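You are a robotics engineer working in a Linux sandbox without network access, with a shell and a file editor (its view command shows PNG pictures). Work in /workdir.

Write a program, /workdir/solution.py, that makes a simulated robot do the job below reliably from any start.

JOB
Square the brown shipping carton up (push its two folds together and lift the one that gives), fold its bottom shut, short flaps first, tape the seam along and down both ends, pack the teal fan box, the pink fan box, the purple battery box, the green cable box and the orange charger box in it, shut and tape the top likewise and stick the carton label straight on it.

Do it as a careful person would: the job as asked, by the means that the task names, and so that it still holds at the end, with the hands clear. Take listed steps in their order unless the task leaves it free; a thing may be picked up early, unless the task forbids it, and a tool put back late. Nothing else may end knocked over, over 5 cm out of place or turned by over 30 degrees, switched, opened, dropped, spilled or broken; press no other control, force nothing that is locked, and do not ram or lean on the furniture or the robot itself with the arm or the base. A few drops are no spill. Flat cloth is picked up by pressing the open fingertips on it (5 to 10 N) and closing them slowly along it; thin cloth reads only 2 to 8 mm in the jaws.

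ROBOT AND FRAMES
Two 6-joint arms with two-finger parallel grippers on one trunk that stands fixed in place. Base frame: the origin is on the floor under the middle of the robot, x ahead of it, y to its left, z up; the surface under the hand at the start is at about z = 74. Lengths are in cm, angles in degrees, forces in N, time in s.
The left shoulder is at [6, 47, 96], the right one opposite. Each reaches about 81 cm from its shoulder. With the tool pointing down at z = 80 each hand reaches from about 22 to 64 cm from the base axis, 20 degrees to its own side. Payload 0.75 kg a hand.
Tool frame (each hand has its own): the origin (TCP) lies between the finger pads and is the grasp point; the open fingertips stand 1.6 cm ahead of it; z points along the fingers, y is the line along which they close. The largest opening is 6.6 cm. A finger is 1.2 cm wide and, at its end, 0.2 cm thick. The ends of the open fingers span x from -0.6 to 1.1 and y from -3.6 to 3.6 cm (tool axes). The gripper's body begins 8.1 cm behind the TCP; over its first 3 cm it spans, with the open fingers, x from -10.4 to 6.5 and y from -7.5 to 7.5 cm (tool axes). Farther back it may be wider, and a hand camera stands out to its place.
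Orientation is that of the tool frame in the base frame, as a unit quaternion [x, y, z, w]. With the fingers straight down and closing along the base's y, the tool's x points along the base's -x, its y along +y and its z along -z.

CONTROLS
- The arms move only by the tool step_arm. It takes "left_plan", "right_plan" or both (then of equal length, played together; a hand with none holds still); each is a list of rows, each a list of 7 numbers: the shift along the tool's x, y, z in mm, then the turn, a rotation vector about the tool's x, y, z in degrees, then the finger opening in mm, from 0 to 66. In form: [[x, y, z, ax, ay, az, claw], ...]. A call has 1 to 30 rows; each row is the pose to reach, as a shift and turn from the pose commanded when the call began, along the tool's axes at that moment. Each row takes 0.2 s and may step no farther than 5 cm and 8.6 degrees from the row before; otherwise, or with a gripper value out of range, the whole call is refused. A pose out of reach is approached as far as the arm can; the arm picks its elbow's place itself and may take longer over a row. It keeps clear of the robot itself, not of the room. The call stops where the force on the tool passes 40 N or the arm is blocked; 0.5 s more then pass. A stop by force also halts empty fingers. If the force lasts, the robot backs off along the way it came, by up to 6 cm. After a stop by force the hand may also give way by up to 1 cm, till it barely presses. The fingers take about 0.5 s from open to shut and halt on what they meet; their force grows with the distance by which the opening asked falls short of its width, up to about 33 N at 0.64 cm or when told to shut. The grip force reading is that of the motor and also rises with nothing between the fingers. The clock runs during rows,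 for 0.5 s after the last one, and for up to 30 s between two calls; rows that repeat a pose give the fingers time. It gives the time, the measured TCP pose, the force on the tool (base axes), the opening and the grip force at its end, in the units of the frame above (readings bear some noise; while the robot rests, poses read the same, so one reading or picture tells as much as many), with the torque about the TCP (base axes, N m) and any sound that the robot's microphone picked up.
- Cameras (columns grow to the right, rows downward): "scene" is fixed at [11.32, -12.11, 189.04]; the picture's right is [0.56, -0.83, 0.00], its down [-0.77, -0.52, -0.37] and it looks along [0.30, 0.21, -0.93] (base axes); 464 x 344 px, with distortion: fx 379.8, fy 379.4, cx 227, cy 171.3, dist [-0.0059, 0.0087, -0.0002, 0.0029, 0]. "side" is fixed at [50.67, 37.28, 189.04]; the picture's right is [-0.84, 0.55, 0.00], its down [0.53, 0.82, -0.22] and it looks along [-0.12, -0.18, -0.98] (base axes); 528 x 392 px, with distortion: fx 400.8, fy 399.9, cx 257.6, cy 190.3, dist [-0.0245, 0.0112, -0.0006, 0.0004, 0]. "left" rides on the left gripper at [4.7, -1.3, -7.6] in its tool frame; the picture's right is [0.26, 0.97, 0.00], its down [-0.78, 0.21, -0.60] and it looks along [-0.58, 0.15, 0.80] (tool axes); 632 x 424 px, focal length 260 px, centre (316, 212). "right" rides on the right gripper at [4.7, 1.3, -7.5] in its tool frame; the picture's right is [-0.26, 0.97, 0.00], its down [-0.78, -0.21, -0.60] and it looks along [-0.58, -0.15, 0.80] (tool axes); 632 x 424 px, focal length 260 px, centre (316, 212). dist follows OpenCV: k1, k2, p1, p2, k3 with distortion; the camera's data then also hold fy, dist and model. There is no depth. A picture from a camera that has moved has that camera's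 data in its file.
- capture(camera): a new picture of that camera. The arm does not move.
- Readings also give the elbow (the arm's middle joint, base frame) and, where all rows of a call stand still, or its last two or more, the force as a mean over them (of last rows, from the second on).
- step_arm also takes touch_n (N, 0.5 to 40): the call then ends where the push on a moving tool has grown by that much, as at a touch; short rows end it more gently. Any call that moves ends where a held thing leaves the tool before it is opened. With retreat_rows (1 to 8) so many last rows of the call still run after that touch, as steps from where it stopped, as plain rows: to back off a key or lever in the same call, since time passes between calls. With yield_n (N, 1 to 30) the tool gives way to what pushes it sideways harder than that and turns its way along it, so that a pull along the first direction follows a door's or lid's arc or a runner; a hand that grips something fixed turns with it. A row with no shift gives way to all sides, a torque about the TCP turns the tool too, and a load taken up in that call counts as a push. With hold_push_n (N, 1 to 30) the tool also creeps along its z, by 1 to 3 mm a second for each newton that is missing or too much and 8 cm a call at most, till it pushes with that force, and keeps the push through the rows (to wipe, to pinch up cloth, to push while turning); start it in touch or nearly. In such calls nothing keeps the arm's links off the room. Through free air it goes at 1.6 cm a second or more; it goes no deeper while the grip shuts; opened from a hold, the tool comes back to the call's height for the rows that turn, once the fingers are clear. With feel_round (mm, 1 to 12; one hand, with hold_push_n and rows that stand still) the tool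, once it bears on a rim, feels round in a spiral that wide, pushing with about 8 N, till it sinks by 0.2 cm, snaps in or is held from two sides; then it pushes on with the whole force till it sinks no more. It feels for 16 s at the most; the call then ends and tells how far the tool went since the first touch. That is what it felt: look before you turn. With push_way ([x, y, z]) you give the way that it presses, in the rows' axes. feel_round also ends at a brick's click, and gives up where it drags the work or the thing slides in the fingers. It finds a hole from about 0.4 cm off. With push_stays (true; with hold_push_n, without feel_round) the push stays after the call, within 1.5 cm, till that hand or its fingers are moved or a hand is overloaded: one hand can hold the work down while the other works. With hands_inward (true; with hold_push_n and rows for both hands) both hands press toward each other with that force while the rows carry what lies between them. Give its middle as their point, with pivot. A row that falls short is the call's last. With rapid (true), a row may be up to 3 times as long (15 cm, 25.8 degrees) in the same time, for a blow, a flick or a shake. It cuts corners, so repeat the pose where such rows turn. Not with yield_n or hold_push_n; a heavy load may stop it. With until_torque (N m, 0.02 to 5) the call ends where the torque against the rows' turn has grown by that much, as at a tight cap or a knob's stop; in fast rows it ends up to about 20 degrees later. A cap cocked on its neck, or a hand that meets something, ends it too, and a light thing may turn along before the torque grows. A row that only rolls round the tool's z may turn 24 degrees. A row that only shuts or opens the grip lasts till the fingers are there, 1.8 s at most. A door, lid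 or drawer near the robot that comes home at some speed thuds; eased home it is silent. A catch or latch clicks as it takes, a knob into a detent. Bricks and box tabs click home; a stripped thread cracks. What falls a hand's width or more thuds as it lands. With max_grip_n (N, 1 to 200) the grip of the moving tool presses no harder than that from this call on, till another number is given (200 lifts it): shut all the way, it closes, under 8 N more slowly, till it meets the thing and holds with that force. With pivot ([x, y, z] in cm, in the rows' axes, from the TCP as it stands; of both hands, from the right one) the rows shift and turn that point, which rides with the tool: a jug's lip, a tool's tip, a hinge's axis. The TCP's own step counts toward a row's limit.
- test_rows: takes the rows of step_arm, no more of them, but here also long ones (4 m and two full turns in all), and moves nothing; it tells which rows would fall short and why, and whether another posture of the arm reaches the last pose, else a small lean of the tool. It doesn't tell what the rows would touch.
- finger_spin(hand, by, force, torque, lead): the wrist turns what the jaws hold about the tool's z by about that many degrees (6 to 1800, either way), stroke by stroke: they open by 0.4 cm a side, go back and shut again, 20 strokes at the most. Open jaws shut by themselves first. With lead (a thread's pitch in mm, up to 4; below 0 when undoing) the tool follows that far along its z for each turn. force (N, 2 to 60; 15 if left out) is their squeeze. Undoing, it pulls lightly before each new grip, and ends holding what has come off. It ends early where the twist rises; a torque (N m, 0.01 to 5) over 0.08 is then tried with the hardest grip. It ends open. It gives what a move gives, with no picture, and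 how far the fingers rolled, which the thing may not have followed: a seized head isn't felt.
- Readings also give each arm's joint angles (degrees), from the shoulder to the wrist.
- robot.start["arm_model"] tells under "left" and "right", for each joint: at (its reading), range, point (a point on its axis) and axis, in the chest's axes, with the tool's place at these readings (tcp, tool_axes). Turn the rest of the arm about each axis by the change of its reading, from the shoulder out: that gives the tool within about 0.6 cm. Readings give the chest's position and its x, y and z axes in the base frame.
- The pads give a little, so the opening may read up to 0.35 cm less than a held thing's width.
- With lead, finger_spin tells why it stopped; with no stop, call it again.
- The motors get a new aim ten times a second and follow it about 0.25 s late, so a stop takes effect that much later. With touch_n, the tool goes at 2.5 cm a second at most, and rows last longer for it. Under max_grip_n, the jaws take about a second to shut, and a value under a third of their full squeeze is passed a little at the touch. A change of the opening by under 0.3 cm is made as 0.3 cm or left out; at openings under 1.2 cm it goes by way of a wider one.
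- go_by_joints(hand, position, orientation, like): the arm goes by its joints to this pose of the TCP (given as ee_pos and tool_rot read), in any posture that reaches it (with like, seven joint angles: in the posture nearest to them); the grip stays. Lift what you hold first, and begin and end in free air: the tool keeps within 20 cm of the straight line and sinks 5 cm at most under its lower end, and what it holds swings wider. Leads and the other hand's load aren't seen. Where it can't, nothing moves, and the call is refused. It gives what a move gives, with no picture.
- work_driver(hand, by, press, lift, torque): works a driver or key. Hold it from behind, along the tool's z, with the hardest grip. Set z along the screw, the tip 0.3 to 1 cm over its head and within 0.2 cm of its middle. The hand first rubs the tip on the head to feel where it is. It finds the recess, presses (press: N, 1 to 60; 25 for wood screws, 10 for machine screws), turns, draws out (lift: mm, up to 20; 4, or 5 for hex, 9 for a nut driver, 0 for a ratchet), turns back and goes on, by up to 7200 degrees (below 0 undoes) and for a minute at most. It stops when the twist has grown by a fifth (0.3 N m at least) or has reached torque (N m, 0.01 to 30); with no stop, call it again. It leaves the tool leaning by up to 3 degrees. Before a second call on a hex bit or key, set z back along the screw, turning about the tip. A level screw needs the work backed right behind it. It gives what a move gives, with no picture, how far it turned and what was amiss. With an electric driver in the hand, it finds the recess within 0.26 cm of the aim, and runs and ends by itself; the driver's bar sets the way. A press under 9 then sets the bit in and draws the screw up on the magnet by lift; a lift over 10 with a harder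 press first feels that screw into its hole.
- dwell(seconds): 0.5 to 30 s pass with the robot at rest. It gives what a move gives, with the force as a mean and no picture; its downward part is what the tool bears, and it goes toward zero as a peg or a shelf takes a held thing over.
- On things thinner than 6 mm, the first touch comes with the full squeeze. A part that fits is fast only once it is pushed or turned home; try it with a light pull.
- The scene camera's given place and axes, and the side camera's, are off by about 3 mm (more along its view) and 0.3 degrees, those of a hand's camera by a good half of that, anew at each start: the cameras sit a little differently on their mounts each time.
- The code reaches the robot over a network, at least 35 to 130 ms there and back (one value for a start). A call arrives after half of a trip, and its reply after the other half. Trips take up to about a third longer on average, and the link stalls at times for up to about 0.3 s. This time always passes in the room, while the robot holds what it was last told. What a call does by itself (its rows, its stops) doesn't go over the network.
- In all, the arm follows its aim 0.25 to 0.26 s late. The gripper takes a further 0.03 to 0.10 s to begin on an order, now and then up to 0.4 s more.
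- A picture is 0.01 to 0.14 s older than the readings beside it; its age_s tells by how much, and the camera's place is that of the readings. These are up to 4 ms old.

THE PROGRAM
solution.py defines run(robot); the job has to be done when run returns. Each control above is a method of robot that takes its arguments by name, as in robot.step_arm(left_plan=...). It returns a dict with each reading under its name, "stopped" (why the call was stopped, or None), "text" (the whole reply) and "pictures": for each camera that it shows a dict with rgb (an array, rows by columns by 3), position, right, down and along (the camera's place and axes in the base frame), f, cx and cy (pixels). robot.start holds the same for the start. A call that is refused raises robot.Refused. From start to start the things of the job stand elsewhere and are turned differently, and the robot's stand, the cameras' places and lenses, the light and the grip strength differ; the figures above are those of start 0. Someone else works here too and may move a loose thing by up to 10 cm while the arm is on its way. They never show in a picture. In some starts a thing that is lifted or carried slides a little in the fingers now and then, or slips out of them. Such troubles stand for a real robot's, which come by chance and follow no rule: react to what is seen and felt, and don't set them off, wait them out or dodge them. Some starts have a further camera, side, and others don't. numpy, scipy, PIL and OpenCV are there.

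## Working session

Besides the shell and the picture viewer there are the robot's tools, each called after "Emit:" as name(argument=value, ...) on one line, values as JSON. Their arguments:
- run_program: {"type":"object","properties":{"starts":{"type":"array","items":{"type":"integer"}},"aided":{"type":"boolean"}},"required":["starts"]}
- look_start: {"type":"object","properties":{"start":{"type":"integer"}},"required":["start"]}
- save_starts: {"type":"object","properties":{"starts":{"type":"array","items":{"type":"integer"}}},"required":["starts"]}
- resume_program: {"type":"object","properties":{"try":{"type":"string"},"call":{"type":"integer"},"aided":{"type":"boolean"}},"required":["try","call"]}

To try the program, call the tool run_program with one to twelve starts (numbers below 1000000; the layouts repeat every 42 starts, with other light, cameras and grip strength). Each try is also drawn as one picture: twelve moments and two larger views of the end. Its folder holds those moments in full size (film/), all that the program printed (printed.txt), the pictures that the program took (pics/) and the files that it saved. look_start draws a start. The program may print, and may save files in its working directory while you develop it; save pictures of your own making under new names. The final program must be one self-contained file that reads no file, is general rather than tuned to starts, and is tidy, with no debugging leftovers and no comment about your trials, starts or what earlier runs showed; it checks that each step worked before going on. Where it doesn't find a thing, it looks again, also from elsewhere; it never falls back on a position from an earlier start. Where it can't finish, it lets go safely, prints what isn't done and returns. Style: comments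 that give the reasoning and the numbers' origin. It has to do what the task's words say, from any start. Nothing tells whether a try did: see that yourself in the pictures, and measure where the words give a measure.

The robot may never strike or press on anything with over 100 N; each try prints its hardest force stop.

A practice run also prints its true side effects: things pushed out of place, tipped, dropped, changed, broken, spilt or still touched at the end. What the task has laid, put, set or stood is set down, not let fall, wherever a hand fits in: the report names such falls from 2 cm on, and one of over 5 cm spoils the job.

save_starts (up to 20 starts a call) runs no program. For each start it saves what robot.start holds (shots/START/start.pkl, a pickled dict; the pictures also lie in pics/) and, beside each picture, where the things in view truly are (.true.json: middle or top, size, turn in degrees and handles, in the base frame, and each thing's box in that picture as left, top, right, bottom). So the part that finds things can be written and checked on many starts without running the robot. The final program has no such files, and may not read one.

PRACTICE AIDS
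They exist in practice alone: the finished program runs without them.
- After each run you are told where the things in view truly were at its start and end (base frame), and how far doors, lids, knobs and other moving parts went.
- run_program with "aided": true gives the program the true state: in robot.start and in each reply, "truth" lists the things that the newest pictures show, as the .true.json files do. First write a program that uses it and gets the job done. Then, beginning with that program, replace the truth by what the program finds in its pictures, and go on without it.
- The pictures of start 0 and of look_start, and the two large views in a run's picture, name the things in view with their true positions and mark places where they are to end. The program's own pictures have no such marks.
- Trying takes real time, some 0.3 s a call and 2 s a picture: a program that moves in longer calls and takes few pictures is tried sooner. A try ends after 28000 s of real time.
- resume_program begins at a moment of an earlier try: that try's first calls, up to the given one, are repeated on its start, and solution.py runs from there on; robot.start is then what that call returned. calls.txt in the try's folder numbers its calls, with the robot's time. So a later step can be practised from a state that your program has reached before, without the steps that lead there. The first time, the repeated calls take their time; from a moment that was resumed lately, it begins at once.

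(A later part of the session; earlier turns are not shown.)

```bash
cd /workdir && cat runs/165_start212/log.txt | grep -v '^   ! 3[0-9] ' | sed 's/purple\[31.0 32.2 75.2\]0.0//; s/teal\[48.1 33.5 77.3\]0.0//' | cut -c1-200
```

```text
resumed, hands off by 0.03 C[39.0 14.0 74.2]-90/0 bw178 lw2 rw2
roomiest [38.5  4.9  0.3] -3 0.0
level [ 0.  -0.3]
apart 43.67435659474258
apart 43.365564782474586
apart 40.068174113631954
#48 open_up:1145 L e[0.1 -0.1 0.1] F[4 -2 -2] o0.0 R e[0.1 0.1 0.3] F[2 0 -2] o6.6 | bw170 lw10  teal[48.0 33.5 77.3]0/0
#49 open_up:1145 L e[0.0 -0.1 0.0] F[1 1 1] o0.0 R e[0.1 -0.2 0.2] F[0 1 2] o6.6 | bw170 lw10  teal[48.0 33.5 77.3]0/0
#50 open_up:1145 L e[-0.1 0.1 -0.1] F[1 -0 2] o0.0 R e[-0.2 -0.0 0.0] F[2 1 1] o6.6 | bw170 lw10  teal[48.0 33.5 77.3]0/0
#51 open_up:1150 L e[0.4 0.5 -0.2] F[0 6 -0] o0.0 R e[0.2 -0.1 -0.1] F[-4 -10 1] o6.6 | bw101 ftf1 lw79  teal[48.0 33.5 77.3]0/0
#52 open_up:1154 R e[0.3 -0.1 -0.1] F[1 -4 6] o6.6 | bw100 ftf1 lw80  teal[48.0 33.5 77.3]0/0
#53 open_up:1156 L e[-0.1 0.4 -0.3] F[1 -1 -3] o0.0 | bw132 lw48  teal[48.0 33.5 77.3]0/0
#54 overbend:1167 L e[-0.3 -0.2 -0.2] F[-4 4 -2] o0.0 | bw132 lw48  teal[48.0 33.5 77.3]0/0
#55 overbend:1168 L e[0.1 0.3 -0.8] F[-0 -1 2] o0.0 | bw132 ftf1 lw48  teal[48.0 33.5 77.3]0/0
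#56 overbend:1170 L e[0.2 0.1 -0.6] F[4 -5 -0] o0.0 R e[-0.7 0.0 -1.1] F[-4 -6 -0] o6.6 | bw132 ftf1 lw48 purple[31.0 32.4 75.2]-2/0 teal[48.0 33.5 77.3]0/0
#57 overbend:1174 R e[-0.1 0.2 -0.4] F[4 5 -1] o6.6 | bw165 ftf1 lw15 purple[31.0 32.4 75.2]-2/0 teal[48.0 33.5 77.3]0/0
#58 overbend:1175 L e[0.2 -0.1 -0.1] F[5 -3 -1] o0.0 | bw165 ftf1 lw15 purple[31.0 32.4 75.2]-2/0 teal[48.0 33.5 77.3]0/0
#60 overbend:1177 L e[0.1 0.0 -0.4] F[1 -1 -2] o0.0 | bw165 ftf1 lw15 purple[31.0 32.4 75.2]-2/0 teal[48.0 33.5 77.3]0/0
tube [40.8 17.1 -3.  14.5]
#66 slide_flat:1032 L e[0.0 0.3 -0.3] F[-2 3 0] o0.0 R e[-0.4 0.1 -0.2] F[-4 -5 -1] o0.0 | C[41.2 17.2 74.2]-93/0 bw165 lw15 purple[31.0 32.4 75.2]-2/0 rw15 teal[48.0 33.5 77.3]0/0
#67 slide_flat:1033 L e[0.1 -0.1 -0.0] F[1 0 2] o0.0 R e[0.2 -0.2 0.1] F[0 1 1] o0.0 | C[41.2 17.3 74.2]-93/0 bw171 lw9 purple[31.0 32.4 75.2]-2/0 rw9 teal[48.0 33.5 77.3]0/0
#68 slide_flat:1036 L e[0.1 0.2 -0.4] F[1 -1 -3] o0.0 R e[-0.0 -0.0 -0.5] F[0 1 -4] o0.0 | C[39.1 13.3 74.2]-90/0 bw178 lw2 purple[31.0 32.4 75.2]-2/0 rw2 teal[48.0 33.5 77.3]0/0
tube [38.7 13.1 -0.1  1.8]
roomiest [38.7  4.2  0.4] -3 0.0
   ! 78 {'stopped in row 11 (left hand)': 'the force on the tool changed by as much as was asked; the c'} [('36.1 27.0 75.8', '-1 -1 2'), ('36.1 -18.1 77.9', '1 0 -0')]
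   ! 79 {'stopped in row 3 (left hand)': 'the force on the tool changed by as much as was asked; the c'} [('36.1 27.0 75.8', '-3 1 0'), ('36.1 -18.1 77.9', '0 1 0')]
   ! 80 {'stopped in row 12 (right hand)': 'the force on the tool changed by as much as was asked; the c'} [('36.1 27.0 75.8', '0 1 -0'), ('36.3 -18.0 75.7', '-0 0 4')]
   ! 81 {'stopped in row 3 (right hand)': 'the force on the tool changed by as much as was asked; the c'} [('36.1 27.0 75.8', '-1 -0 -0'), ('36.3 -18.1 75.7', '-2 -2 -0')]
level [-0.  -0.3]
apart 43.68715137072862
apart 43.417498088027166
apart 39.81700523056024
#91 open_up:1145 L e[-0.2 -0.1 0.1] F[3 -2 -3] o0.0 R e[0.0 0.0 0.1] F[0 0 -2] o6.6 | bw176 lw4 purple[31.0 32.4 75.2]-2/0 teal[48.0 33.5 77.3]0/0
#92 open_up:1145 L e[0.4 0.1 0.3] F[1 0 2] o0.0 R e[0.0 0.1 0.1] F[1 0 2] o6.6 | bw176 lw4 purple[31.0 32.4 75.2]-2/0 teal[48.0 33.5 77.3]0/0
#93 open_up:1145 L e[-0.1 -0.1 -0.0] F[2 0 3] o0.0 R e[-0.0 0.2 0.1] F[2 0 2] o6.6 | bw176 lw4 purple[31.0 32.4 75.2]-2/0 teal[48.0 33.5 77.3]0/0
#94 open_up:1150 L e[-0.4 -0.4 -0.2] F[0 4 1] o0.0 R e[-0.8 0.8 0.1] F[-3 -3 -1] o6.6 | bw178 lw2 purple[31.0 32.4 75.2]-2/0 teal[48.0 33.5 77.3]0/0
#95 open_up:1154 R e[-0.5 -0.2 -1.2] F[-0 0 0] o6.6 | bw178 lw2 purple[31.0 32.4 75.2]-2/0 teal[48.0 33.5 77.3]0/0
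#96 open_up:1156 L e[-0.2 0.1 -0.4] F[1 -1 -2] o0.0 | bw178 lw2 purple[31.0 32.4 75.2]-2/0 teal[48.0 33.5 77.3]0/0
#97 overbend:1167 L e[-0.2 -0.2 -0.2] F[-5 5 -2] o0.0 | bw178 lw2 purple[31.0 32.4 75.2]-2/0 teal[48.0 33.5 77.3]0/0
#98 overbend:1168 L e[0.1 0.3 -0.7] F[0 -0 2] o0.0 | bw178 lw2 purple[31.0 32.4 75.2]-2/0 teal[48.0 33.5 77.3]0/0
#99 overbend:1170 L e[-0.1 0.4 -1.3] F[5 -4 0] o0.0 R e[-0.6 -0.1 -0.9] F[-4 -5 -1] o6.6 | bw178 lw2 purple[31.0 32.4 75.2]-2/0 teal[48.0 33.5 77.3]0/0
#100 overbend:1174 R e[0.1 -0.2 -0.3] F[4 4 1] o6.6 | bw178 lw2 purple[31.0 32.4 75.2]-2/0 teal[48.0 33.5 77.3]0/0
#101 overbend:1175 L e[0.1 0.0 -0.2] F[4 -4 -2] o0.0 | bw178 lw2 purple[31.0 32.4 75.2]-2/0 teal[48.0 33.5 77.3]0/0
#103 overbend:1177 L e[0.1 0.0 -0.4] F[1 -1 -3] o0.0 | bw178 lw2 purple[31.0 32.4 75.2]-2/0 teal[48.0 33.5 77.3]0/0
tube [36.6  2.3 -5.4  2. ]
roomiest [35.8  2.6 -0. ] 0 11.2
#109 slide_flat:1032 L e[-0.1 0.3 -0.4] F[-4 5 0] o0.0 R e[-0.0 0.3 -0.0] F[-2 -3 1] o0.0 | C[37.0 2.7 74.2]-95/0 bw178 lw2 purple[31.0 32.4 75.2]-2/0 teal[48.0 33.5 77.3]0/0
#110 slide_flat:1033 L e[0.3 -0.1 -0.1] F[-0 -1 2] o0.0 R e[0.2 0.1 0.0] F[-0 0 1] o0.0 | C[37.0 2.7 74.2]-95/0 bw178 lw2 purple[31.0 32.4 75.2]-2/0 teal[48.0 33.5 77.3]0/0
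#111 slide_flat:1036 L e[-0.1 0.2 -0.4] F[1 -1 -3] o0.0 R e[-0.1 -0.2 -0.5] F[1 1 -3] o0.0 | C[36.4 11.6 74.2]-90/0 bw178 lw2 purple[31.0 32.4 75.2]-2/0 teal[48.0 33.5 77.3]0/0
roomiest [35.9  2.5  0.1] 0 6.4
   ! 121 {'stopped in row 11 (left hand)': 'the force on the tool changed by as much as was asked; the c'} [('36.4 25.5 75.8', '-2 1 5'), ('36.1 -19.6 77.8', '1 1 -0')]
   ! 122 {'stopped in row 2 (left hand)': 'the force on the tool changed by as much as was asked; the c'} [('36.4 25.5 75.8', '-2 -0 5'), ('36.1 -19.6 77.8', '1 1 -0')]
   ! 123 {'stopped in row 12 (right hand)': 'the force on the tool changed by as much as was asked; the c'} [('36.4 25.5 75.8', '-0 0 3'), ('36.2 -19.9 75.6', '-1 -1 0')]
   ! 124 {'stopped in row 2 (right hand)': 'the force on the tool changed by as much as was asked; the c'} [('36.4 25.5 75.8', '0 -1 0'), ('36.2 -19.9 75.6', '-0 0 3')]
level [-0.  -0.3]
apart 43.6737847930745
apart 43.40741397457403
apart 39.85727135507051
#134 open_up:1145 L e[-0.1 0.0 -0.1] F[3 -2 -3] o0.0 R e[-0.0 0.2 0.0] F[-2 -2 1] o6.6 | bw177 lw3 purple[31.0 32.4 75.2]-2/0 teal[48.0 33.5 77.3]0/0
#135 open_up:1145 L e[0.2 -0.2 0.2] F[1 0 1] o0.0 R e[0.2 0.0 0.2] F[0 0 2] o6.6 | bw177 lw3 purple[31.0 32.4 75.2]-2/0 teal[48.0 33.5 77.3]0/0
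#136 open_up:1145 L e[-0.0 -0.1 -0.0] F[0 0 1] o0.0 R e[-0.1 0.2 0.1] F[1 0 2] o6.6 | bw177 lw3 purple[31.0 32.4 75.2]-2/0 teal[48.0 33.5 77.3]0/0
#137 open_up:1150 L e[-0.4 -0.3 -0.1] F[-1 2 1] o0.0 R e[-0.9 0.9 -0.0] F[-4 -3 0] o6.6 | bw178 lw2 purple[31.0 32.4 75.2]-2/0 teal[48.0 33.5 77.3]0/0
#138 open_up:1154 R e[-0.7 -0.1 -1.4] F[-2 -2 0] o6.6 | bw178 lw2 purple[31.0 32.4 75.2]-2/0 teal[48.0 33.5 77.3]0/0
#139 open_up:1156 L e[-0.0 0.3 -0.3] F[1 -0 -2] o0.0 | bw178 lw2 purple[31.0 32.4 75.2]-2/0 teal[48.0 33.5 77.3]0/0
#140 overbend:1167 L e[-0.4 -0.3 -0.1] F[-3 5 -2] o0.0 | bw178 lw2 purple[31.0 32.4 75.2]-2/0 teal[48.0 33.5 77.3]0/0
#141 overbend:1168 L e[0.1 0.3 -0.9] F[-0 -2 2] o0.0 | bw178 lw2 purple[31.0 32.4 75.2]-2/0 teal[48.0 33.5 77.3]0/0
#142 overbend:1170 L e[-0.1 0.4 -1.4] F[4 -5 -0] o0.0 R e[-0.7 -0.1 -1.0] F[-3 -4 1] o6.6 | bw178 lw2 purple[31.0 32.4 75.2]-2/0 teal[48.0 33.5 77.3]0/0
#143 overbend:1174 R e[0.1 -0.0 -0.4] F[3 4 -0] o6.6 | bw178 lw2 purple[31.0 32.4 75.2]-2/0 teal[48.0 33.5 77.3]0/0
#144 overbend:1175 L e[0.2 0.1 -0.1] F[4 -3 -1] o0.0 | bw178 lw2 purple[31.0 32.4 75.2]-2/0 teal[48.0 33.5 77.3]0/0
#146 overbend:1177 L e[0.1 0.1 -0.4] F[-0 -2 -3] o0.0 | bw178 lw2 purple[31.0 32.4 75.2]-2/0 teal[48.0 33.5 77.3]0/0
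tube [35.9  2.6  1.1  1.9]
roomiest [35.1  2.8  1.6] 0 6.7
#152 slide_flat:1032 L e[-0.0 0.2 -0.4] F[-3 5 -0] o0.0 R e[0.0 0.1 -0.1] F[-3 -2 0] o0.0 | C[36.3 3.0 74.2]-88/0 bw178 lw2 purple[31.0 32.4 75.2]-2/0 teal[48.0 33.5 77.3]0/0
#153 slide_flat:1033 L e[0.2 -0.0 0.0] F[1 0 2] o0.0 R e[0.0 0.0 0.0] F[-0 -0 3] o0.0 | C[36.3 3.0 74.2]-88/0 bw178 lw2 purple[31.0 32.4 75.2]-2/0 teal[48.0 33.5 77.3]0/0
#154 slide_flat:1036 L e[-0.1 0.1 -0.3] F[1 0 -2] o0.0 R e[0.0 -0.2 -0.6] F[0 1 -3] o0.0 | C[35.5 11.8 74.2]-88/0 bw178 lw2 purple[31.0 32.4 75.2]-2/0 teal[48.0 33.5 77.3]0/0
roomiest [35.3  2.7  2.1] -1.5 0.0
   ! 164 {'stopped in row 11 (left hand)': 'the force on the tool changed by as much as was asked; the c'} [('33.5 25.5 75.8', '-0 -0 3'), ('35.0 -19.5 77.9', '1 1 0')]
   ! 165 {'stopped in row 2 (left hand)': 'the force on the tool changed by as much as was asked; the c'} [('33.5 25.5 75.8', '0 -1 1'), ('35.0 -19.5 77.9', '1 2 0')]
   ! 166 {'stopped in row 12 (right hand)': 'the force on the tool changed by as much as was asked; the c'} [('33.4 25.6 75.8', '-0 1 -1'), ('35.0 -19.6 75.6', '2 1 4')]
   ! 167 {'stopped in row 3 (right hand)': 'the force on the tool changed by as much as was asked; the c'} [('33.4 25.6 75.8', '0 -0 -0'), ('35.0 -19.6 75.6', '-1 0 6')]
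level [ 0.  -0.3]
apart 43.673231178580025
apart 43.363758949081145
apart 39.94160622923758
#177 open_up:1145 L e[-0.1 0.0 -0.0] F[4 -2 -3] o0.0 R e[-0.0 0.1 0.2] F[1 2 -2] o6.6 | bw177 lw3 purple[31.0 32.4 75.2]-2/0 teal[48.0 33.5 77.3]0/0
#178 open_up:1145 L e[-0.0 -0.1 0.2] F[1 -0 2] o0.0 R e[0.0 -0.0 0.2] F[1 1 2] o6.6 | bw177 lw3 purple[31.0 32.4 75.2]-2/0 teal[48.0 33.5 77.3]0/0
#179 open_up:1145 L e[0.0 0.1 0.0] F[-2 2 2] o0.0 R e[-0.0 -0.0 -0.0] F[1 0 2] o6.6 | bw177 lw3 purple[31.0 32.4 75.2]-2/0 teal[48.0 33.5 77.3]0/0
#180 open_up:1150 L e[-0.3 -0.7 0.1] F[0 0 1] o0.0 R e[-0.9 0.9 -0.0] F[-3 -3 -0] o6.6 | bw177 lw3 purple[31.0 32.4 75.2]-2/0 teal[48.0 33.5 77.3]0/0
#181 open_up:1154 R e[-0.8 -0.0 -1.2] F[0 1 2] o6.6 | bw177 lw3 purple[31.0 32.4 75.2]-2/0 teal[48.0 33.5 77.3]0/0
#182 open_up:1156 L e[0.0 0.3 -0.2] F[1 -0 -3] o0.0 | bw177 lw3 purple[31.0 32.4 75.2]-2/0 teal[48.0 33.5 77.3]0/0
#183 overbend:1167 L e[-0.2 -0.1 -0.2] F[-4 3 -1] o0.0 | bw177 lw3 purple[31.0 32.4 75.2]-2/0 teal[48.0 33.5 77.3]0/0
#184 overbend:1168 L e[0.2 0.2 -0.7] F[1 0 2] o0.0 | bw177 lw3 purple[31.0 32.4 75.2]-2/0 teal[48.0 33.5 77.3]0/0
#185 overbend:1170 L e[-0.0 0.3 -1.3] F[3 -5 0] o0.0 R e[-0.8 -0.0 -0.9] F[-3 -5 -0] o6.6 | bw177 lw3 purple[31.0 32.4 75.2]-2/0 teal[48.0 33.5 77.3]0/0
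#186 overbend:1174 R e[-0.1 0.2 -0.4] F[2 2 -2] o6.6 | bw177 lw3 purple[31.0 32.4 75.2]-2/0 teal[48.0 33.5 77.3]0/0
#187 overbend:1175 L e[0.2 0.1 -0.1] F[4 -4 -1] o0.0 | bw177 lw3 purple[31.0 32.4 75.2]-2/0 teal[48.0 33.5 77.3]0/0
#189 overbend:1177 L e[0.2 0.1 -0.4] F[1 -1 -3] o0.0 | bw177 lw3 purple[31.0 32.4 75.2]-2/0 teal[48.0 33.5 77.3]0/0
tube [35.5  2.3  4.4  2.8]
roomiest [34.3  2.5  3.8] 0 6.8
#195 slide_flat:1032 L e[-0.3 0.1 -0.5] F[-3 4 0] o0.0 R e[-0.0 0.3 -0.1] F[-3 -3 -0] o0.0 | C[35.8 2.7 74.2]-85/0 bw177 lw3 purple[31.0 32.4 75.2]-2/0 teal[48.0 33.5 77.3]0/0
#196 slide_flat:1033 L e[0.4 -0.0 0.0] F[1 -0 1] o0.0 R e[0.1 0.1 0.1] F[0 1 2] o0.0 | C[35.8 2.7 74.2]-85/0 bw177 lw3 purple[31.0 32.4 75.2]-2/0 teal[48.0 33.5 77.3]0/0
#197 slide_flat:1036 L e[-0.2 0.1 -0.3] F[2 -1 -3] o0.0 R e[-0.0 -0.3 -0.6] F[1 1 -3] o0.0 | C[34.3 11.4 74.2]-86/0 bw178 lw2 purple[31.0 32.4 75.2]-2/0 teal[48.0 33.5 77.3]0/0
roomiest [34.4  2.3  4.2] -1.5 0.0
   ! 207 {'stopped in row 10 (left hand)': 'the force on the tool changed by as much as was asked; the c'} [('31.6 25.0 75.8', '-1 2 7'), ('34.7 -20.0 77.8', '0 -0 -0')]
   ! 208 {'stopped in row 2 (left hand)': 'the force on the tool changed by as much as was asked; the c'} [('31.6 25.0 75.8', '-2 0 8'), ('34.7 -20.0 77.8', '-0 1 0')]
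   ! 209 {'stopped in row 12 (right hand)': 'the force on the tool changed by as much as was asked; the c'} [('31.6 25.0 75.8', '-1 0 2'), ('35.0 -20.1 75.7', '0 1 4')]
   ! 210 {'stopped in row 3 (right hand)': 'the force on the tool changed by as much as was asked; the c'} [('31.6 25.0 75.8', '-1 2 4'), ('35.0 -20.1 75.6', '-2 -2 3')]
level [-0.  -0.3]
apart 43.64140774680362
apart 43.36663089835319
apart 39.80654811327518
#220 open_up:1145 L e[-0.1 0.1 -0.0] F[3 -3 -2] o0.0 R e[-0.0 0.1 0.1] F[-0 0 -2] o6.6 | bw177 lw3 purple[31.0 32.4 75.2]-2/0 teal[48.0 33.5 77.3]0/0
#221 open_up:1145 L e[-0.0 -0.1 0.1] F[0 -0 2] o0.0 R e[0.2 0.1 0.2] F[0 1 2] o6.6 | bw177 lw3 purple[31.0 32.4 75.2]-2/0 teal[48.0 33.5 77.3]0/0
#222 open_up:1145 L e[-0.1 0.1 -0.1] F[-0 0 2] o0.0 R e[-0.0 -0.0 0.1] F[1 0 1] o6.6 | bw177 lw3 purple[31.0 32.4 75.2]-2/0 teal[48.0 33.5 77.3]0/0
#223 open_up:1150 L e[-0.3 -0.5 0.2] F[0 -0 2] o0.0 R e[-0.8 0.8 0.0] F[-4 -4 -1] o6.6 | bw178 lw2 purple[31.0 32.4 75.2]-2/0 teal[48.0 33.5 77.3]0/0
#224 open_up:1154 R e[-0.7 -0.1 -1.2] F[0 0 2] o6.6 | bw178 lw2 purple[31.0 32.4 75.2]-2/0 teal[48.0 33.5 77.3]0/0
#225 open_up:1156 L e[0.0 0.3 -0.3] F[2 0 -2] o0.0 | bw178 lw2 purple[31.0 32.4 75.2]-2/0 teal[48.0 33.5 77.3]0/0
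#226 overbend:1167 L e[-0.3 -0.2 -0.2] F[-3 4 -2] o0.0 | bw178 lw2 purple[31.0 32.4 75.2]-2/0 teal[48.0 33.5 77.3]0/0
#227 overbend:1168 L e[0.2 0.3 -0.7] F[0 -1 1] o0.0 | bw178 lw2 purple[31.0 32.4 75.2]-2/0 teal[48.0 33.5 77.3]0/0
#228 overbend:1170 L e[-0.0 0.4 -1.3] F[4 -5 0] o0.0 R e[-0.6 -0.2 -1.0] F[-3 -4 -0] o6.6 | bw178 lw2 purple[31.0 32.4 75.2]-2/0 teal[48.0 33.5 77.3]0/0
#229 overbend:1174 R e[-0.0 -0.1 -0.4] F[1 1 -2] o6.6 | bw178 lw2 purple[31.0 32.4 75.2]-2/0 teal[48.0 33.5 77.3]0/0
#230 overbend:1175 L e[0.3 0.1 0.0] F[4 -4 -1] o0.0 | bw178 lw2 purple[31.0 32.4 75.2]-2/0 teal[48.0 33.5 77.3]0/0
#232 overbend:1177 L e[0.2 0.1 -0.3] F[1 -1 -2] o0.0 | bw178 lw2 purple[31.0 32.4 75.2]-2/0 teal[48.0 33.5 77.3]0/0
FAILED in 1 call 232 Trouble('the carton does not stay square') bw178 lw2 purple[31.0 32.4 75.2]-2/0 teal[48.0 33.5 77.3]0/0 ['square:1215']
While squaring the carton, the carton does not stay square.
tube [34.5  2.5  6.2  1.9]
roomiest [34.5  2.8  3.3] 0 6.8
#244 slide_flat:1032 L e[-0.1 0.0 -0.5] F[-2 5 -1] o0.0 R e[0.0 0.1 -0.1] F[-3 -3 -1] o0.0 | C[34.9 2.9 74.2]-83/0 bw178 lw2 purple[31.0 32.4 75.2]-2/0 teal[48.0 33.5 77.3]0/0
#245 slide_flat:1033 L e[0.0 -0.2 0.0] F[0 -1 2] o0.0 R e[0.0 0.0 0.2] F[1 1 2] o0.0 | C[34.9 2.9 74.2]-83/0 bw178 lw2 purple[31.0 32.4 75.2]-2/0 teal[48.0 33.5 77.3]0/0
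#246 slide_flat:1036 L e[-0.1 0.2 -0.3] F[1 0 -4] o0.0 R e[0.1 -0.3 -0.6] F[0 1 -3] o0.0 | C[34.6 11.6 74.2]-86/0 bw178 lw2 purple[31.0 32.4 75.2]-2/0 teal[48.0 33.5 77.3]0/0
roomiest [34.7  2.5  3.9] -1.5 0.0
   ! 256 {'stopped in row 10 (left hand)': 'the force on the tool changed by as much as was asked; the c'} [('32.0 25.4 75.8', '-2 2 4'), ('35.1 -19.7 78.0', '1 0 1')]
   ! 257 {'stopped in row 3 (left hand)': 'the force on the tool changed by as much as was asked; the c'} [('32.0 25.4 75.8', '-1 1 3'), ('35.1 -19.7 78.0', '1 1 -0')]
   ! 258 {'stopped in row 12 (right hand)': 'the force on the tool changed by as much as was asked; the c'} [('32.0 25.4 75.8', '-1 1 -0'), ('34.8 -19.9 75.6', '-1 -1 -1')]
   ! 259 {'stopped in row 4 (right hand)': 'the force on the tool changed by as much as was asked; the c'} [('32.0 25.4 75.8', '-0 -0 -0'), ('34.9 -19.9 75.6', '-0 0 3')]
level [ 0.  -0.3]
apart 43.68133857525938
apart 43.45065089977124
apart 39.811113487705214
#269 open_up:1145 L e[-0.0 -0.1 0.0] F[3 -2 -2] o0.0 R e[0.0 0.1 0.1] F[-3 -2 2] o6.6 | bw177 lw3 purple[31.0 32.4 75.2]-2/0 teal[48.0 33.5 77.3]0/0
< truncated lines 140-308 >
...545 overbend:1177 L e[0.2 0.1 -0.3] F[0 -2 -2] o0.0 | bw177 lw3 purple[31.0 32.4 75.2]-2/0 teal[48.0 33.5 77.3]0/0
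tube [35.2  2.4  5.3  2.7]
roomiest [34.1  2.6  3. ] 0 6.8
#551 slide_flat:1032 L e[-0.2 0.1 -0.3] F[-4 5 -0] o0.0 R e[-0.1 0.2 -0.1] F[-3 -2 0] o0.0 | C[35.6 2.8 74.2]-84/0 bw177 lw3 purple[31.0 32.4 75.2]-2/0 teal[48.0 33.5 77.3]0/0
#552 slide_flat:1033 L e[0.3 -0.0 0.2] F[0 -1 0] o0.0 R e[0.1 0.1 0.1] F[1 1 2] o0.0 | C[35.6 2.8 74.2]-84/0 bw177 lw3 purple[31.0 32.4 75.2]-2/0 teal[48.0 33.5 77.3]0/0
#553 slide_flat:1036 L e[-0.1 0.1 -0.5] F[0 0 -3] o0.0 R e[-0.0 -0.3 -0.6] F[1 2 -4] o0.0 | C[34.3 11.5 74.2]-87/0 bw178 lw2 purple[31.0 32.4 75.2]-2/0 teal[48.0 33.5 77.3]0/0
roomiest [34.3  2.4  3.2] 0 1.8
   ! 563 {'stopped in row 10 (left hand)': 'the force on the tool changed by as much as was asked; the c'} [('33.5 25.3 75.8', '-2 0 3'), ('35.8 -19.7 77.9', '1 0 0')]
   ! 564 {'stopped in row 3 (left hand)': 'the force on the tool changed by as much as was asked; the c'} [('33.5 25.3 75.8', '-2 0 2'), ('35.8 -19.7 77.9', '1 0 1')]
   ! 565 {'stopped in row 12 (right hand)': 'the force on the tool changed by as much as was asked; the c'} [('33.5 25.3 75.8', '1 -0 4'), ('36.0 -19.9 75.6', '-0 1 3')]
   ! 566 {'stopped in row 3 (right hand)': 'the force on the tool changed by as much as was asked; the c'} [('33.5 25.3 75.8', '1 0 1'), ('35.9 -20.0 75.6', '-1 -1 5')]
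level [-0.  -0.3]
apart 43.64768184469091
apart 43.317823651468615
apart 39.79780208926156
#576 open_up:1145 L e[-0.0 0.0 0.0] F[3 -3 -3] o0.0 R e[-0.1 0.2 0.4] F[2 0 -1] o6.6 | bw177 lw3 purple[31.0 32.4 75.2]-2/0 teal[48.0 33.5 77.3]0/0
#577 open_up:1145 L e[-0.2 0.1 0.0] F[-1 1 1] o0.0 R e[-0.0 -0.1 0.0] F[-0 -0 2] o6.6 | bw177 lw3 purple[31.0 32.4 75.2]-2/0 teal[48.0 33.5 77.3]0/0
#578 open_up:1145 L e[0.1 -0.0 0.0] F[-3 1 3] o0.0 R e[-0.0 0.0 0.0] F[1 0 1] o6.6 | bw177 lw3 purple[31.0 32.4 75.2]-2/0 teal[48.0 33.5 77.3]0/0
#579 open_up:1150 L e[-0.1 -0.6 0.3] F[0 1 4] o0.0 R e[-0.9 0.8 -0.0] F[-3 -4 0] o6.6 | bw178 lw2 purple[31.0 32.4 75.2]-2/0 teal[48.0 33.5 77.3]0/0
#580 open_up:1154 R e[-0.6 -0.1 -1.2] F[0 -1 2] o6.6 | bw178 lw2 purple[31.0 32.4 75.2]-2/0 teal[48.0 33.5 77.3]0/0
#581 open_up:1156 L e[0.1 0.1 0.0] F[1 -2 -2] o0.0 | bw178 lw2 purple[31.0 32.4 75.2]-2/0 teal[48.0 33.5 77.3]0/0
#582 overbend:1167 L e[-0.4 -0.2 -0.2] F[-3 4 -1] o0.0 | bw178 lw2 purple[31.0 32.4 75.2]-2/0 teal[48.0 33.5 77.3]0/0
#583 overbend:1168 L e[0.2 0.2 -0.7] F[0 -1 2] o0.0 | bw178 lw2 purple[31.0 32.4 75.2]-2/0 teal[48.0 33.5 77.3]0/0
#584 overbend:1170 L e[-0.1 0.3 -1.3] F[3 -5 -0] o0.0 R e[-0.7 -0.0 -1.1] F[-4 -4 -0] o6.6 | bw178 lw2 purple[31.0 32.4 75.2]-2/0 teal[48.0 33.5 77.3]0/0
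#585 overbend:1174 R e[0.1 -0.1 -0.5] F[1 0 -3] o6.6 | bw178 lw2 purple[31.0 32.4 75.2]-2/0 teal[48.0 33.5 77.3]0/0
#586 overbend:1175 L e[0.3 0.1 -0.0] F[3 -3 -1] o0.0 | bw178 lw2 purple[31.0 32.4 75.2]-2/0 teal[48.0 33.5 77.3]0/0
#588 overbend:1177 L e[0.1 0.1 -0.3] F[2 -0 -3] o0.0 | bw178 lw2 purple[31.0 32.4 75.2]-2/0 teal[48.0 33.5 77.3]0/0
tube [33.9  7.8  4.   1.4]
roomiest [33.5  2.5  3.3] 0 5.1
#594 slide_flat:1032 L e[-0.2 -0.0 -0.3] F[-2 3 1] o0.0 R e[-0.2 -0.0 -0.2] F[-4 -3 -0] o0.0 | bw178 lw2 purple[31.0 32.4 75.2]-2/0 teal[48.0 33.5 77.3]0/0
#595 slide_flat:1033 L e[0.2 -0.0 -0.0] F[-0 -1 2] o0.0 R e[0.2 0.2 0.3] F[1 0 1] o0.0 | bw178 lw2 purple[31.0 32.4 75.2]-2/0 teal[48.0 33.5 77.3]0/0
#596 slide_flat:1036 L e[-0.1 0.1 -0.3] F[0 -1 -3] o0.0 R e[0.0 -0.1 -0.6] F[1 1 -3] o0.0 | bw178 lw2 purple[31.0 32.4 75.2]-2/0 teal[48.0 33.5 77.3]0/0
roomiest [33.8  2.3  4.3] 0 0.4
   ! 606 {'stopped in row 11 (left hand)': 'the force on the tool changed by as much as was asked; the c'} [('32.7 25.1 75.8', '-2 2 6'), ('35.9 -19.8 77.9', '1 1 1')]
   ! 607 {'stopped in row 2 (left hand)': 'the force on the tool changed by as much as was asked; the c'} [('32.7 25.1 75.8', '1 0 4'), ('35.9 -19.8 77.9', '0 1 0')]
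   ! 608 {'stopped in row 12 (right hand)': 'the force on the tool changed by as much as was asked; the c'} [('32.7 25.1 75.8', '0 -0 0'), ('36.0 -19.9 75.6', '1 -0 5')]
   ! 609 {'stopped in row 3 (right hand)': 'the force on the tool changed by as much as was asked; the c'} [('32.7 25.1 75.8', '1 -0 1'), ('35.9 -19.9 75.6', '-2 -1 4')]
level [ 0.1 -0.3]
apart 43.65389371432342
apart 43.393027623591315
apart 39.7704077974016
#619 open_up:1145 L e[-0.1 -0.1 -0.0] F[4 -2 -2] o0.0 R e[0.1 0.2 0.2] F[-1 -1 1] o6.6 | bw177 lw3 purple[31.0 32.4 75.2]-2/0 teal[48.0 33.5 77.3]0/0
#620 open_up:1145 L e[0.0 0.0 0.1] F[1 -1 1] o0.0 R e[0.1 -0.0 0.2] F[0 0 1] o6.6 | bw177 lw3 purple[31.0 32.4 75.2]-2/0 teal[48.0 33.5 77.3]0/0
#621 open_up:1145 L e[-0.0 0.0 -0.0] F[-1 1 2] o0.0 R e[0.0 0.1 0.1] F[1 0 2] o6.6 | bw177 lw3 purple[31.0 32.4 75.2]-2/0 teal[48.0 33.5 77.3]0/0
#622 open_up:1150 L e[-0.3 -0.6 0.2] F[1 -1 2] o0.0 R e[-1.0 1.0 0.1] F[-4 -4 -0] o6.6 | bw177 lw3 purple[31.0 32.4 75.2]-2/0 teal[48.0 33.5 77.3]0/0
#623 open_up:1154 R e[-0.8 0.0 -1.3] F[0 -1 2] o6.6 | bw177 lw3 purple[31.0 32.4 75.2]-2/0 teal[48.0 33.5 77.3]0/0
#624 open_up:1156 L e[0.1 0.2 -0.2] F[1 0 -2] o0.0 | bw177 lw3 purple[31.0 32.4 75.2]-2/0 teal[48.0 33.5 77.3]0/0
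#625 overbend:1167 L e[-0.3 -0.1 -0.2] F[-3 4 -2] o0.0 | bw177 lw3 purple[31.0 32.4 75.2]-2/0 teal[48.0 33.5 77.3]0/0
#626 overbend:1168 L e[0.1 0.3 -0.6] F[-1 -1 2] o0.0 | bw177 lw3 purple[31.0 32.4 75.2]-2/0 teal[48.0 33.5 77.3]0/0
#627 overbend:1170 L e[-0.0 0.4 -1.2] F[3 -4 -0] o0.0 R e[-0.7 -0.0 -1.0] F[-3 -4 0] o6.6 | bw177 lw3 purple[31.0 32.4 75.2]-2/0 teal[48.0 33.5 77.3]0/0
#628 overbend:1174 R e[0.1 -0.0 -0.5] F[0 -1 -2] o6.6 | bw177 lw3 purple[31.0 32.4 75.2]-2/0 teal[48.0 33.5 77.3]0/0
#629 overbend:1175 L e[0.2 0.1 0.0] F[4 -3 -1] o0.0 | bw177 lw3 purple[31.0 32.4 75.2]-2/0 teal[48.0 33.5 77.3]0/0
#631 overbend:1177 L e[0.3 0.2 -0.3] F[1 -0 -2] o0.0 | bw177 lw3 purple[31.0 32.4 75.2]-2/0 teal[48.0 33.5 77.3]0/0
tube [33.8  2.4  4.9  2.7]
roomiest [33.6  2.5  4.3] 0 6.7
#637 slide_flat:1032 L e[-0.2 0.1 -0.5] F[-3 5 -0] o0.0 R e[0.1 0.1 -0.1] F[-3 -2 -0] o0.0 | C[34.2 2.7 74.2]-85/0 bw177 lw3 purple[31.0 32.4 75.2]-2/0 teal[48.0 33.5 77.3]0/0
#638 slide_flat:1033 L e[0.4 0.1 0.0] F[-0 -1 2] o0.0 R e[-0.1 0.3 0.3] F[1 0 2] o0.0 | C[34.2 2.7 74.2]-85/0 bw177 lw3 purple[31.0 32.4 75.2]-2/0 teal[48.0 33.5 77.3]0/0
#639 slide_flat:1036 L e[-0.2 -0.0 -0.2] F[1 0 -2] o0.0 R e[0.1 -0.4 -0.7] F[0 0 -3] o0.0 | C[33.7 11.6 74.2]-86/0 bw178 lw2 purple[31.0 32.4 75.2]-2/0 teal[48.0 33.5 77.3]0/0
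roomiest [33.8  2.5  4.4] 0 0.0
   ! 649 {'stopped in row 11 (left hand)': 'the force on the tool changed by as much as was asked; the c'} [('32.5 25.4 75.8', '-3 2 6'), ('35.8 -19.6 77.9', '0 0 1')]
   ! 650 {'stopped in row 3 (left hand)': 'the force on the tool changed by as much as was asked; the c'} [('32.5 25.4 75.8', '-1 0 7'), ('35.8 -19.6 77.9', '1 0 0')]
   ! 651 {'stopped in row 12 (right hand)': 'the force on the tool changed by as much as was asked; the c'} [('32.5 25.4 75.8', '-0 0 4'), ('35.8 -19.6 75.6', '0 1 1')]
   ! 652 {'stopped in row 3 (right hand)': 'the force on the tool changed by as much as was asked; the c'} [('32.5 25.4 75.8', '-1 1 2'), ('35.7 -19.7 75.6', '1 -1 4')]
level [ 0.  -0.3]
apart 43.6722838795782
apart 43.40125300271615
apart 39.64912364107324
#662 open_up:1145 L e[0.0 -0.0 0.1] F[3 -3 -2] o0.0 R e[-0.1 0.1 0.2] F[-2 -3 1] o6.5 | bw177 lw3 purple[31.0 32.4 75.2]-2/0 teal[48.0 33.5 77.3]0/0
#663 open_up:1145 L e[-0.0 -0.0 0.0] F[0 -0 2] o0.0 R e[0.2 0.1 0.1] F[0 0 2] o6.5 | bw177 lw3 purple[31.0 32.4 75.2]-2/0 teal[48.0 33.5 77.3]0/0
#664 open_up:1145 L e[0.0 -0.0 0.0] F[1 0 2] o0.0 R e[-0.0 0.1 0.1] F[1 1 2] o6.5 | bw177 lw3 purple[31.0 32.4 75.2]-2/0 teal[48.0 33.5 77.3]0/0
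#665 open_up:1150 L e[-0.3 -0.6 0.2] F[-0 -1 2] o0.0 R e[-0.9 0.8 0.1] F[-3 -4 -0] o6.5 | bw177 lw3 purple[31.0 32.4 75.2]-2/0 teal[48.0 33.5 77.3]0/0
#666 open_up:1154 R e[-0.7 -0.0 -1.2] F[1 0 1] o6.5 | bw177 lw3 purple[31.0 32.4 75.2]-2/0 teal[48.0 33.5 77.3]0/0
#667 open_up:1156 L e[-0.1 0.2 -0.2] F[-0 -1 -3] o0.0 | bw177 lw3 purple[31.0 32.4 75.2]-2/0 teal[48.0 33.5 77.3]0/0
#668 overbend:1167 L e[-0.3 -0.2 -0.2] F[-3 4 -0] o0.0 | bw177 lw3 purple[31.0 32.4 75.2]-2/0 teal[48.0 33.5 77.3]0/0
#669 overbend:1168 L e[0.1 0.3 -0.7] F[0 -1 2] o0.0 | bw177 lw3 purple[31.0 32.4 75.2]-2/0 teal[48.0 33.5 77.3]0/0
#670 overbend:1170 L e[0.0 0.3 -1.2] F[4 -4 0] o0.0 R e[-0.7 0.0 -0.9] F[-3 -4 -1] o6.5 | bw177 lw3 purple[31.0 32.4 75.2]-2/0 teal[48.0 33.5 77.3]0/0
#671 overbend:1174 R e[0.0 -0.1 -0.4] F[1 1 -2] o6.5 | bw177 lw3 purple[31.0 32.4 75.2]-2/0 teal[48.0 33.5 77.3]0/0
#672 overbend:1175 L e[0.2 0.0 -0.1] F[4 -3 -1] o0.0 | bw177 lw3 purple[31.0 32.4 75.2]-2/0 teal[48.0 33.5 77.3]0/0
#674 overbend:1177 L e[0.1 0.2 -0.3] F[1 -1 -2] o0.0 | bw177 lw3 purple[31.0 32.4 75.2]-2/0 teal[48.0 33.5 77.3]0/0
tube [33.9  2.4  5.   2.7]
roomiest [33.7  2.5  4.3] 0 6.7
#680 slide_flat:1032 L e[-0.0 0.1 -0.5] F[-4 4 -1] o0.0 R e[-0.1 0.1 -0.2] F[-3 -3 0] o0.0 | C[34.2 2.7 74.2]-85/0 bw177 lw3 purple[31.0 32.4 75.2]-2/0 teal[48.0 33.5 77.3]0/0
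#681 slide_flat:1033 L e[0.1 -0.1 -0.0] F[0 -1 2] o0.0 R e[-0.1 0.1 0.1] F[1 1 1] o0.0 | C[34.2 2.7 74.2]-85/0 bw177 lw3 purple[31.0 32.4 75.2]-2/0 teal[48.0 33.5 77.3]0/0
#682 slide_flat:1036 L e[-0.2 0.2 -0.3] F[0 -0 -4] o0.0 R e[0.2 -0.3 -0.5] F[-0 1 -3] o0.0 | C[33.7 11.6 74.2]-86/0 bw178 lw2 purple[31.0 32.4 75.2]-2/0 teal[48.0 33.5 77.3]0/0
roomiest [33.9  2.5  4.6] 0 0.0
   ! 692 {'stopped in row 10 (left hand)': 'the force on the tool changed by as much as was asked; the c'} [('32.4 25.4 75.9', '-0 -1 4'), ('36.0 -19.6 78.0', '1 1 1')]
   ! 693 {'stopped in row 3 (left hand)': 'the force on the tool changed by as much as was asked; the c'} [('32.4 25.4 75.9', '-2 1 0'), ('36.0 -19.6 78.0', '0 2 2')]
   ! 694 {'stopped in row 10 (right hand)': 'the force on the tool changed by as much as was asked; the c'} [('32.5 25.4 75.9', '0 1 -0'), ('36.0 -19.8 75.6', '-1 -1 1')]
   ! 695 {'stopped in row 2 (right hand)': 'the force on the tool changed by as much as was asked; the c'} [('32.5 25.4 75.9', '-1 -0 0'), ('36.1 -19.8 75.6', '0 -1 5')]
level [ 0.  -0.3]
apart 43.6132067303358
apart 43.40617644495766
apart 39.77278997824576
#705 open_up:1145 L e[-0.1 -0.0 0.0] F[2 -2 -2] o0.0 R e[0.1 0.1 0.1] F[1 1 -2] o6.5 | bw177 lw3 purple[31.0 32.4 75.2]-2/0 teal[48.0 33.5 77.3]0/0
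#706 open_up:1145 L e[0.1 -0.1 0.1] F[1 0 2] o0.0 R e[0.0 0.0 0.2] F[1 -0 2] o6.5 | bw177 lw3 purple[31.0 32.4 75.2]-2/0 teal[48.0 33.5 77.3]0/0
#707 open_up:1145 L e[-0.1 0.0 -0.0] F[-1 1 1] o0.0 R e[-0.0 0.1 -0.0] F[1 1 1] o6.5 | bw177 lw3 purple[31.0 32.4 75.2]-2/0 teal[48.0 33.5 77.3]0/0
#708 open_up:1150 L e[-0.3 -0.7 0.2] F[0 -1 2] o0.0 R e[-1.0 1.0 0.0] F[-4 -4 -0] o6.5 | bw178 lw2 purple[31.0 32.4 75.2]-2/0 teal[48.0 33.5 77.3]0/0
#709 open_up:1154 R e[-0.8 0.0 -1.3] F[0 0 2] o6.5 | bw178 lw2 purple[31.0 32.4 75.2]-2/0 teal[48.0 33.5 77.3]0/0
#710 open_up:1156 L e[-0.1 0.3 -0.2] F[1 -1 -3] o0.0 | bw178 lw2 purple[31.0 32.4 75.2]-2/0 teal[48.0 33.5 77.3]0/0
#711 overbend:1167 L e[-0.2 -0.1 -0.2] F[-3 4 -1] o0.0 | bw178 lw2 purple[31.0 32.4 75.2]-2/0 teal[48.0 33.5 77.3]0/0
#712 overbend:1168 L e[0.1 0.3 -0.8] F[0 1 2] o0.0 | bw178 lw2 purple[31.0 32.4 75.2]-2/0 teal[48.0 33.5 77.3]0/0
#713 overbend:1170 L e[-0.1 0.3 -1.3] F[4 -5 -0] o0.0 R e[-0.6 -0.0 -1.0] F[-3 -3 -1] o6.5 | bw178 lw2 purple[31.0 32.4 75.2]-2/0 teal[48.0 33.5 77.3]0/0
#714 overbend:1174 R e[-0.0 -0.0 -0.4] F[0 1 -3] o6.5 | bw178 lw2 purple[31.0 32.4 75.2]-2/0 teal[48.0 33.5 77.3]0/0
#715 overbend:1175 L e[0.2 -0.0 -0.0] F[3 -3 -1] o0.0 | bw178 lw2 purple[31.0 32.4 75.2]-2/0 teal[48.0 33.5 77.3]0/0
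#717 overbend:1177 L e[0.2 0.1 -0.4] F[-0 -1 -2] o0.0 | bw178 lw2 purple[31.0 32.4 75.2]-2/0 teal[48.0 33.5 77.3]0/0
tube [33.7  2.3  5.1  1.9]
roomiest [33.5  2.5  4.3] 0 6.7
#723 slide_flat:1032 L e[-0.1 -0.0 -0.4] F[-3 4 -0] o0.0 R e[0.1 -0.1 -0.3] F[-3 -3 1] o0.0 | C[34.1 2.7 74.2]-84/0 bw178 lw2 purple[31.0 32.4 75.2]-2/0 teal[48.0 33.5 77.3]0/0
#724 slide_flat:1033 L e[0.2 0.0 -0.1] F[1 -1 1] o0.0 R e[0.0 0.2 0.1] F[1 0 2] o0.0 | C[34.1 2.7 74.2]-84/0 bw178 lw2 purple[31.0 32.4 75.2]-2/0 teal[48.0 33.5 77.3]0/0
#725 slide_flat:1036 L e[-0.1 0.1 -0.2] F[-0 -0 -2] o0.0 R e[0.1 -0.3 -0.5] F[1 2 -3] o0.0 | C[33.6 11.6 74.2]-86/0 bw178 lw2 purple[31.0 32.4 75.2]-2/0 teal[48.0 33.5 77.3]0/0
roomiest [33.7  2.5  4.7] 0 0.0
   ! 735 {'stopped in row 11 (left hand)': 'the force on the tool changed by as much as was asked; the c'} [('32.4 25.3 75.8', '-3 1 7'), ('36.0 -19.8 77.9', '1 2 0')]
   ! 736 {'stopped in row 2 (left hand)': 'the force on the tool changed by as much as was asked; the c'} [('32.4 25.3 75.8', '-1 0 8'), ('36.0 -19.8 77.9', '1 1 1')]
   ! 737 {'stopped in row 11 (right hand)': 'the force on the tool changed by as much as was asked; the c'} [('32.5 25.3 75.8', '0 -1 5'), ('35.9 -19.7 75.6', '-1 -0 2')]
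   ! 738 {'stopped in row 3 (right hand)': 'the force on the tool changed by as much as was asked; the c'} [('32.5 25.3 75.8', '0 0 1'), ('36.0 -19.7 75.6', '-2 -2 6')]
level [ 0.  -0.3]
apart 43.676602661022216
apart 43.32254029499576
apart 39.85067084702404
#748 open_up:1145 L e[-0.1 -0.0 0.0] F[3 -2 -2] o0.0 R e[0.0 0.2 0.1] F[-1 -2 1] o6.6 | bw177 lw3 purple[31.0 32.4 75.2]-2/0 teal[48.0 33.5 77.3]0/0
#749 open_up:1145 L e[0.2 -0.2 0.1] F[0 -1 2] o0.0 R e[0.2 0.0 0.3] F[0 1 2] o6.6 | bw177 lw3 purple[31.0 32.4 75.2]-2/0 teal[48.0 33.5 77.3]0/0
#750 open_up:1145 L e[-0.0 -0.0 0.0] F[0 -0 2] o0.0 R e[0.1 0.1 -0.0] F[1 1 2] o6.6 | bw177 lw3 purple[31.0 32.4 75.2]-2/0 teal[48.0 33.5 77.3]0/0
#751 open_up:1150 L e[-0.2 -0.6 0.1] F[0 0 1] o0.0 R e[-1.0 0.8 0.1] F[-2 -3 -1] o6.6 | bw177 lw3 purple[31.0 32.4 75.2]-2/0 teal[48.0 33.5 77.3]0/0
#752 open_up:1154 R e[-0.7 -0.1 -1.2] F[-0 0 1] o6.6 | bw177 lw3 purple[31.0 32.4 75.2]-2/0 teal[48.0 33.5 77.3]0/0
#753 open_up:1156 L e[-0.1 0.2 -0.2] F[0 0 -3] o0.0 | bw177 lw3 purple[31.0 32.4 75.2]-2/0 teal[48.0 33.5 77.3]0/0
#754 overbend:1167 L e[-0.1 -0.1 -0.2] F[-3 4 -0] o0.0 | bw177 lw3 purple[31.0 32.4 75.2]-2/0 teal[48.0 33.5 77.3]0/0
#755 overbend:1168 L e[0.0 0.3 -0.8] F[0 0 1] o0.0 | bw177 lw3 purple[31.0 32.4 75.2]-2/0 teal[48.0 33.5 77.3]0/0
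#756 overbend:1170 L e[-0.1 0.3 -1.1] F[3 -4 0] o0.0 R e[-0.7 -0.2 -1.0] F[-4 -3 1] o6.6 | bw177 lw3 purple[31.0 32.4 75.2]-2/0 teal[48.0 33.5 77.3]0/0
#757 overbend:1174 R e[-0.1 -0.3 -0.5] F[1 0 -3] o6.6 | bw177 lw3 purple[31.0 32.4 75.2]-2/0 teal[48.0 33.5 77.3]0/0
#758 overbend:1175 L e[0.1 -0.0 0.0] F[4 -5 -2] o0.0 | bw177 lw3 purple[31.0 32.4 75.2]-2/0 teal[48.0 33.5 77.3]0/0
#760 overbend:1177 L e[0.1 0.0 -0.3] F[1 -2 -2] o0.0 | bw177 lw3 purple[31.0 32.4 75.2]-2/0 teal[48.0 33.5 77.3]0/0
FAILED in 1 call 760 Trouble('the carton does not stay square') bw177 lw3 purple[31.0 32.4 75.2]-2/0 teal[48.0 33.5 77.3]0/0 ['square:1215']
While squaring the carton, the carton does not stay square.
GAVE UP
```

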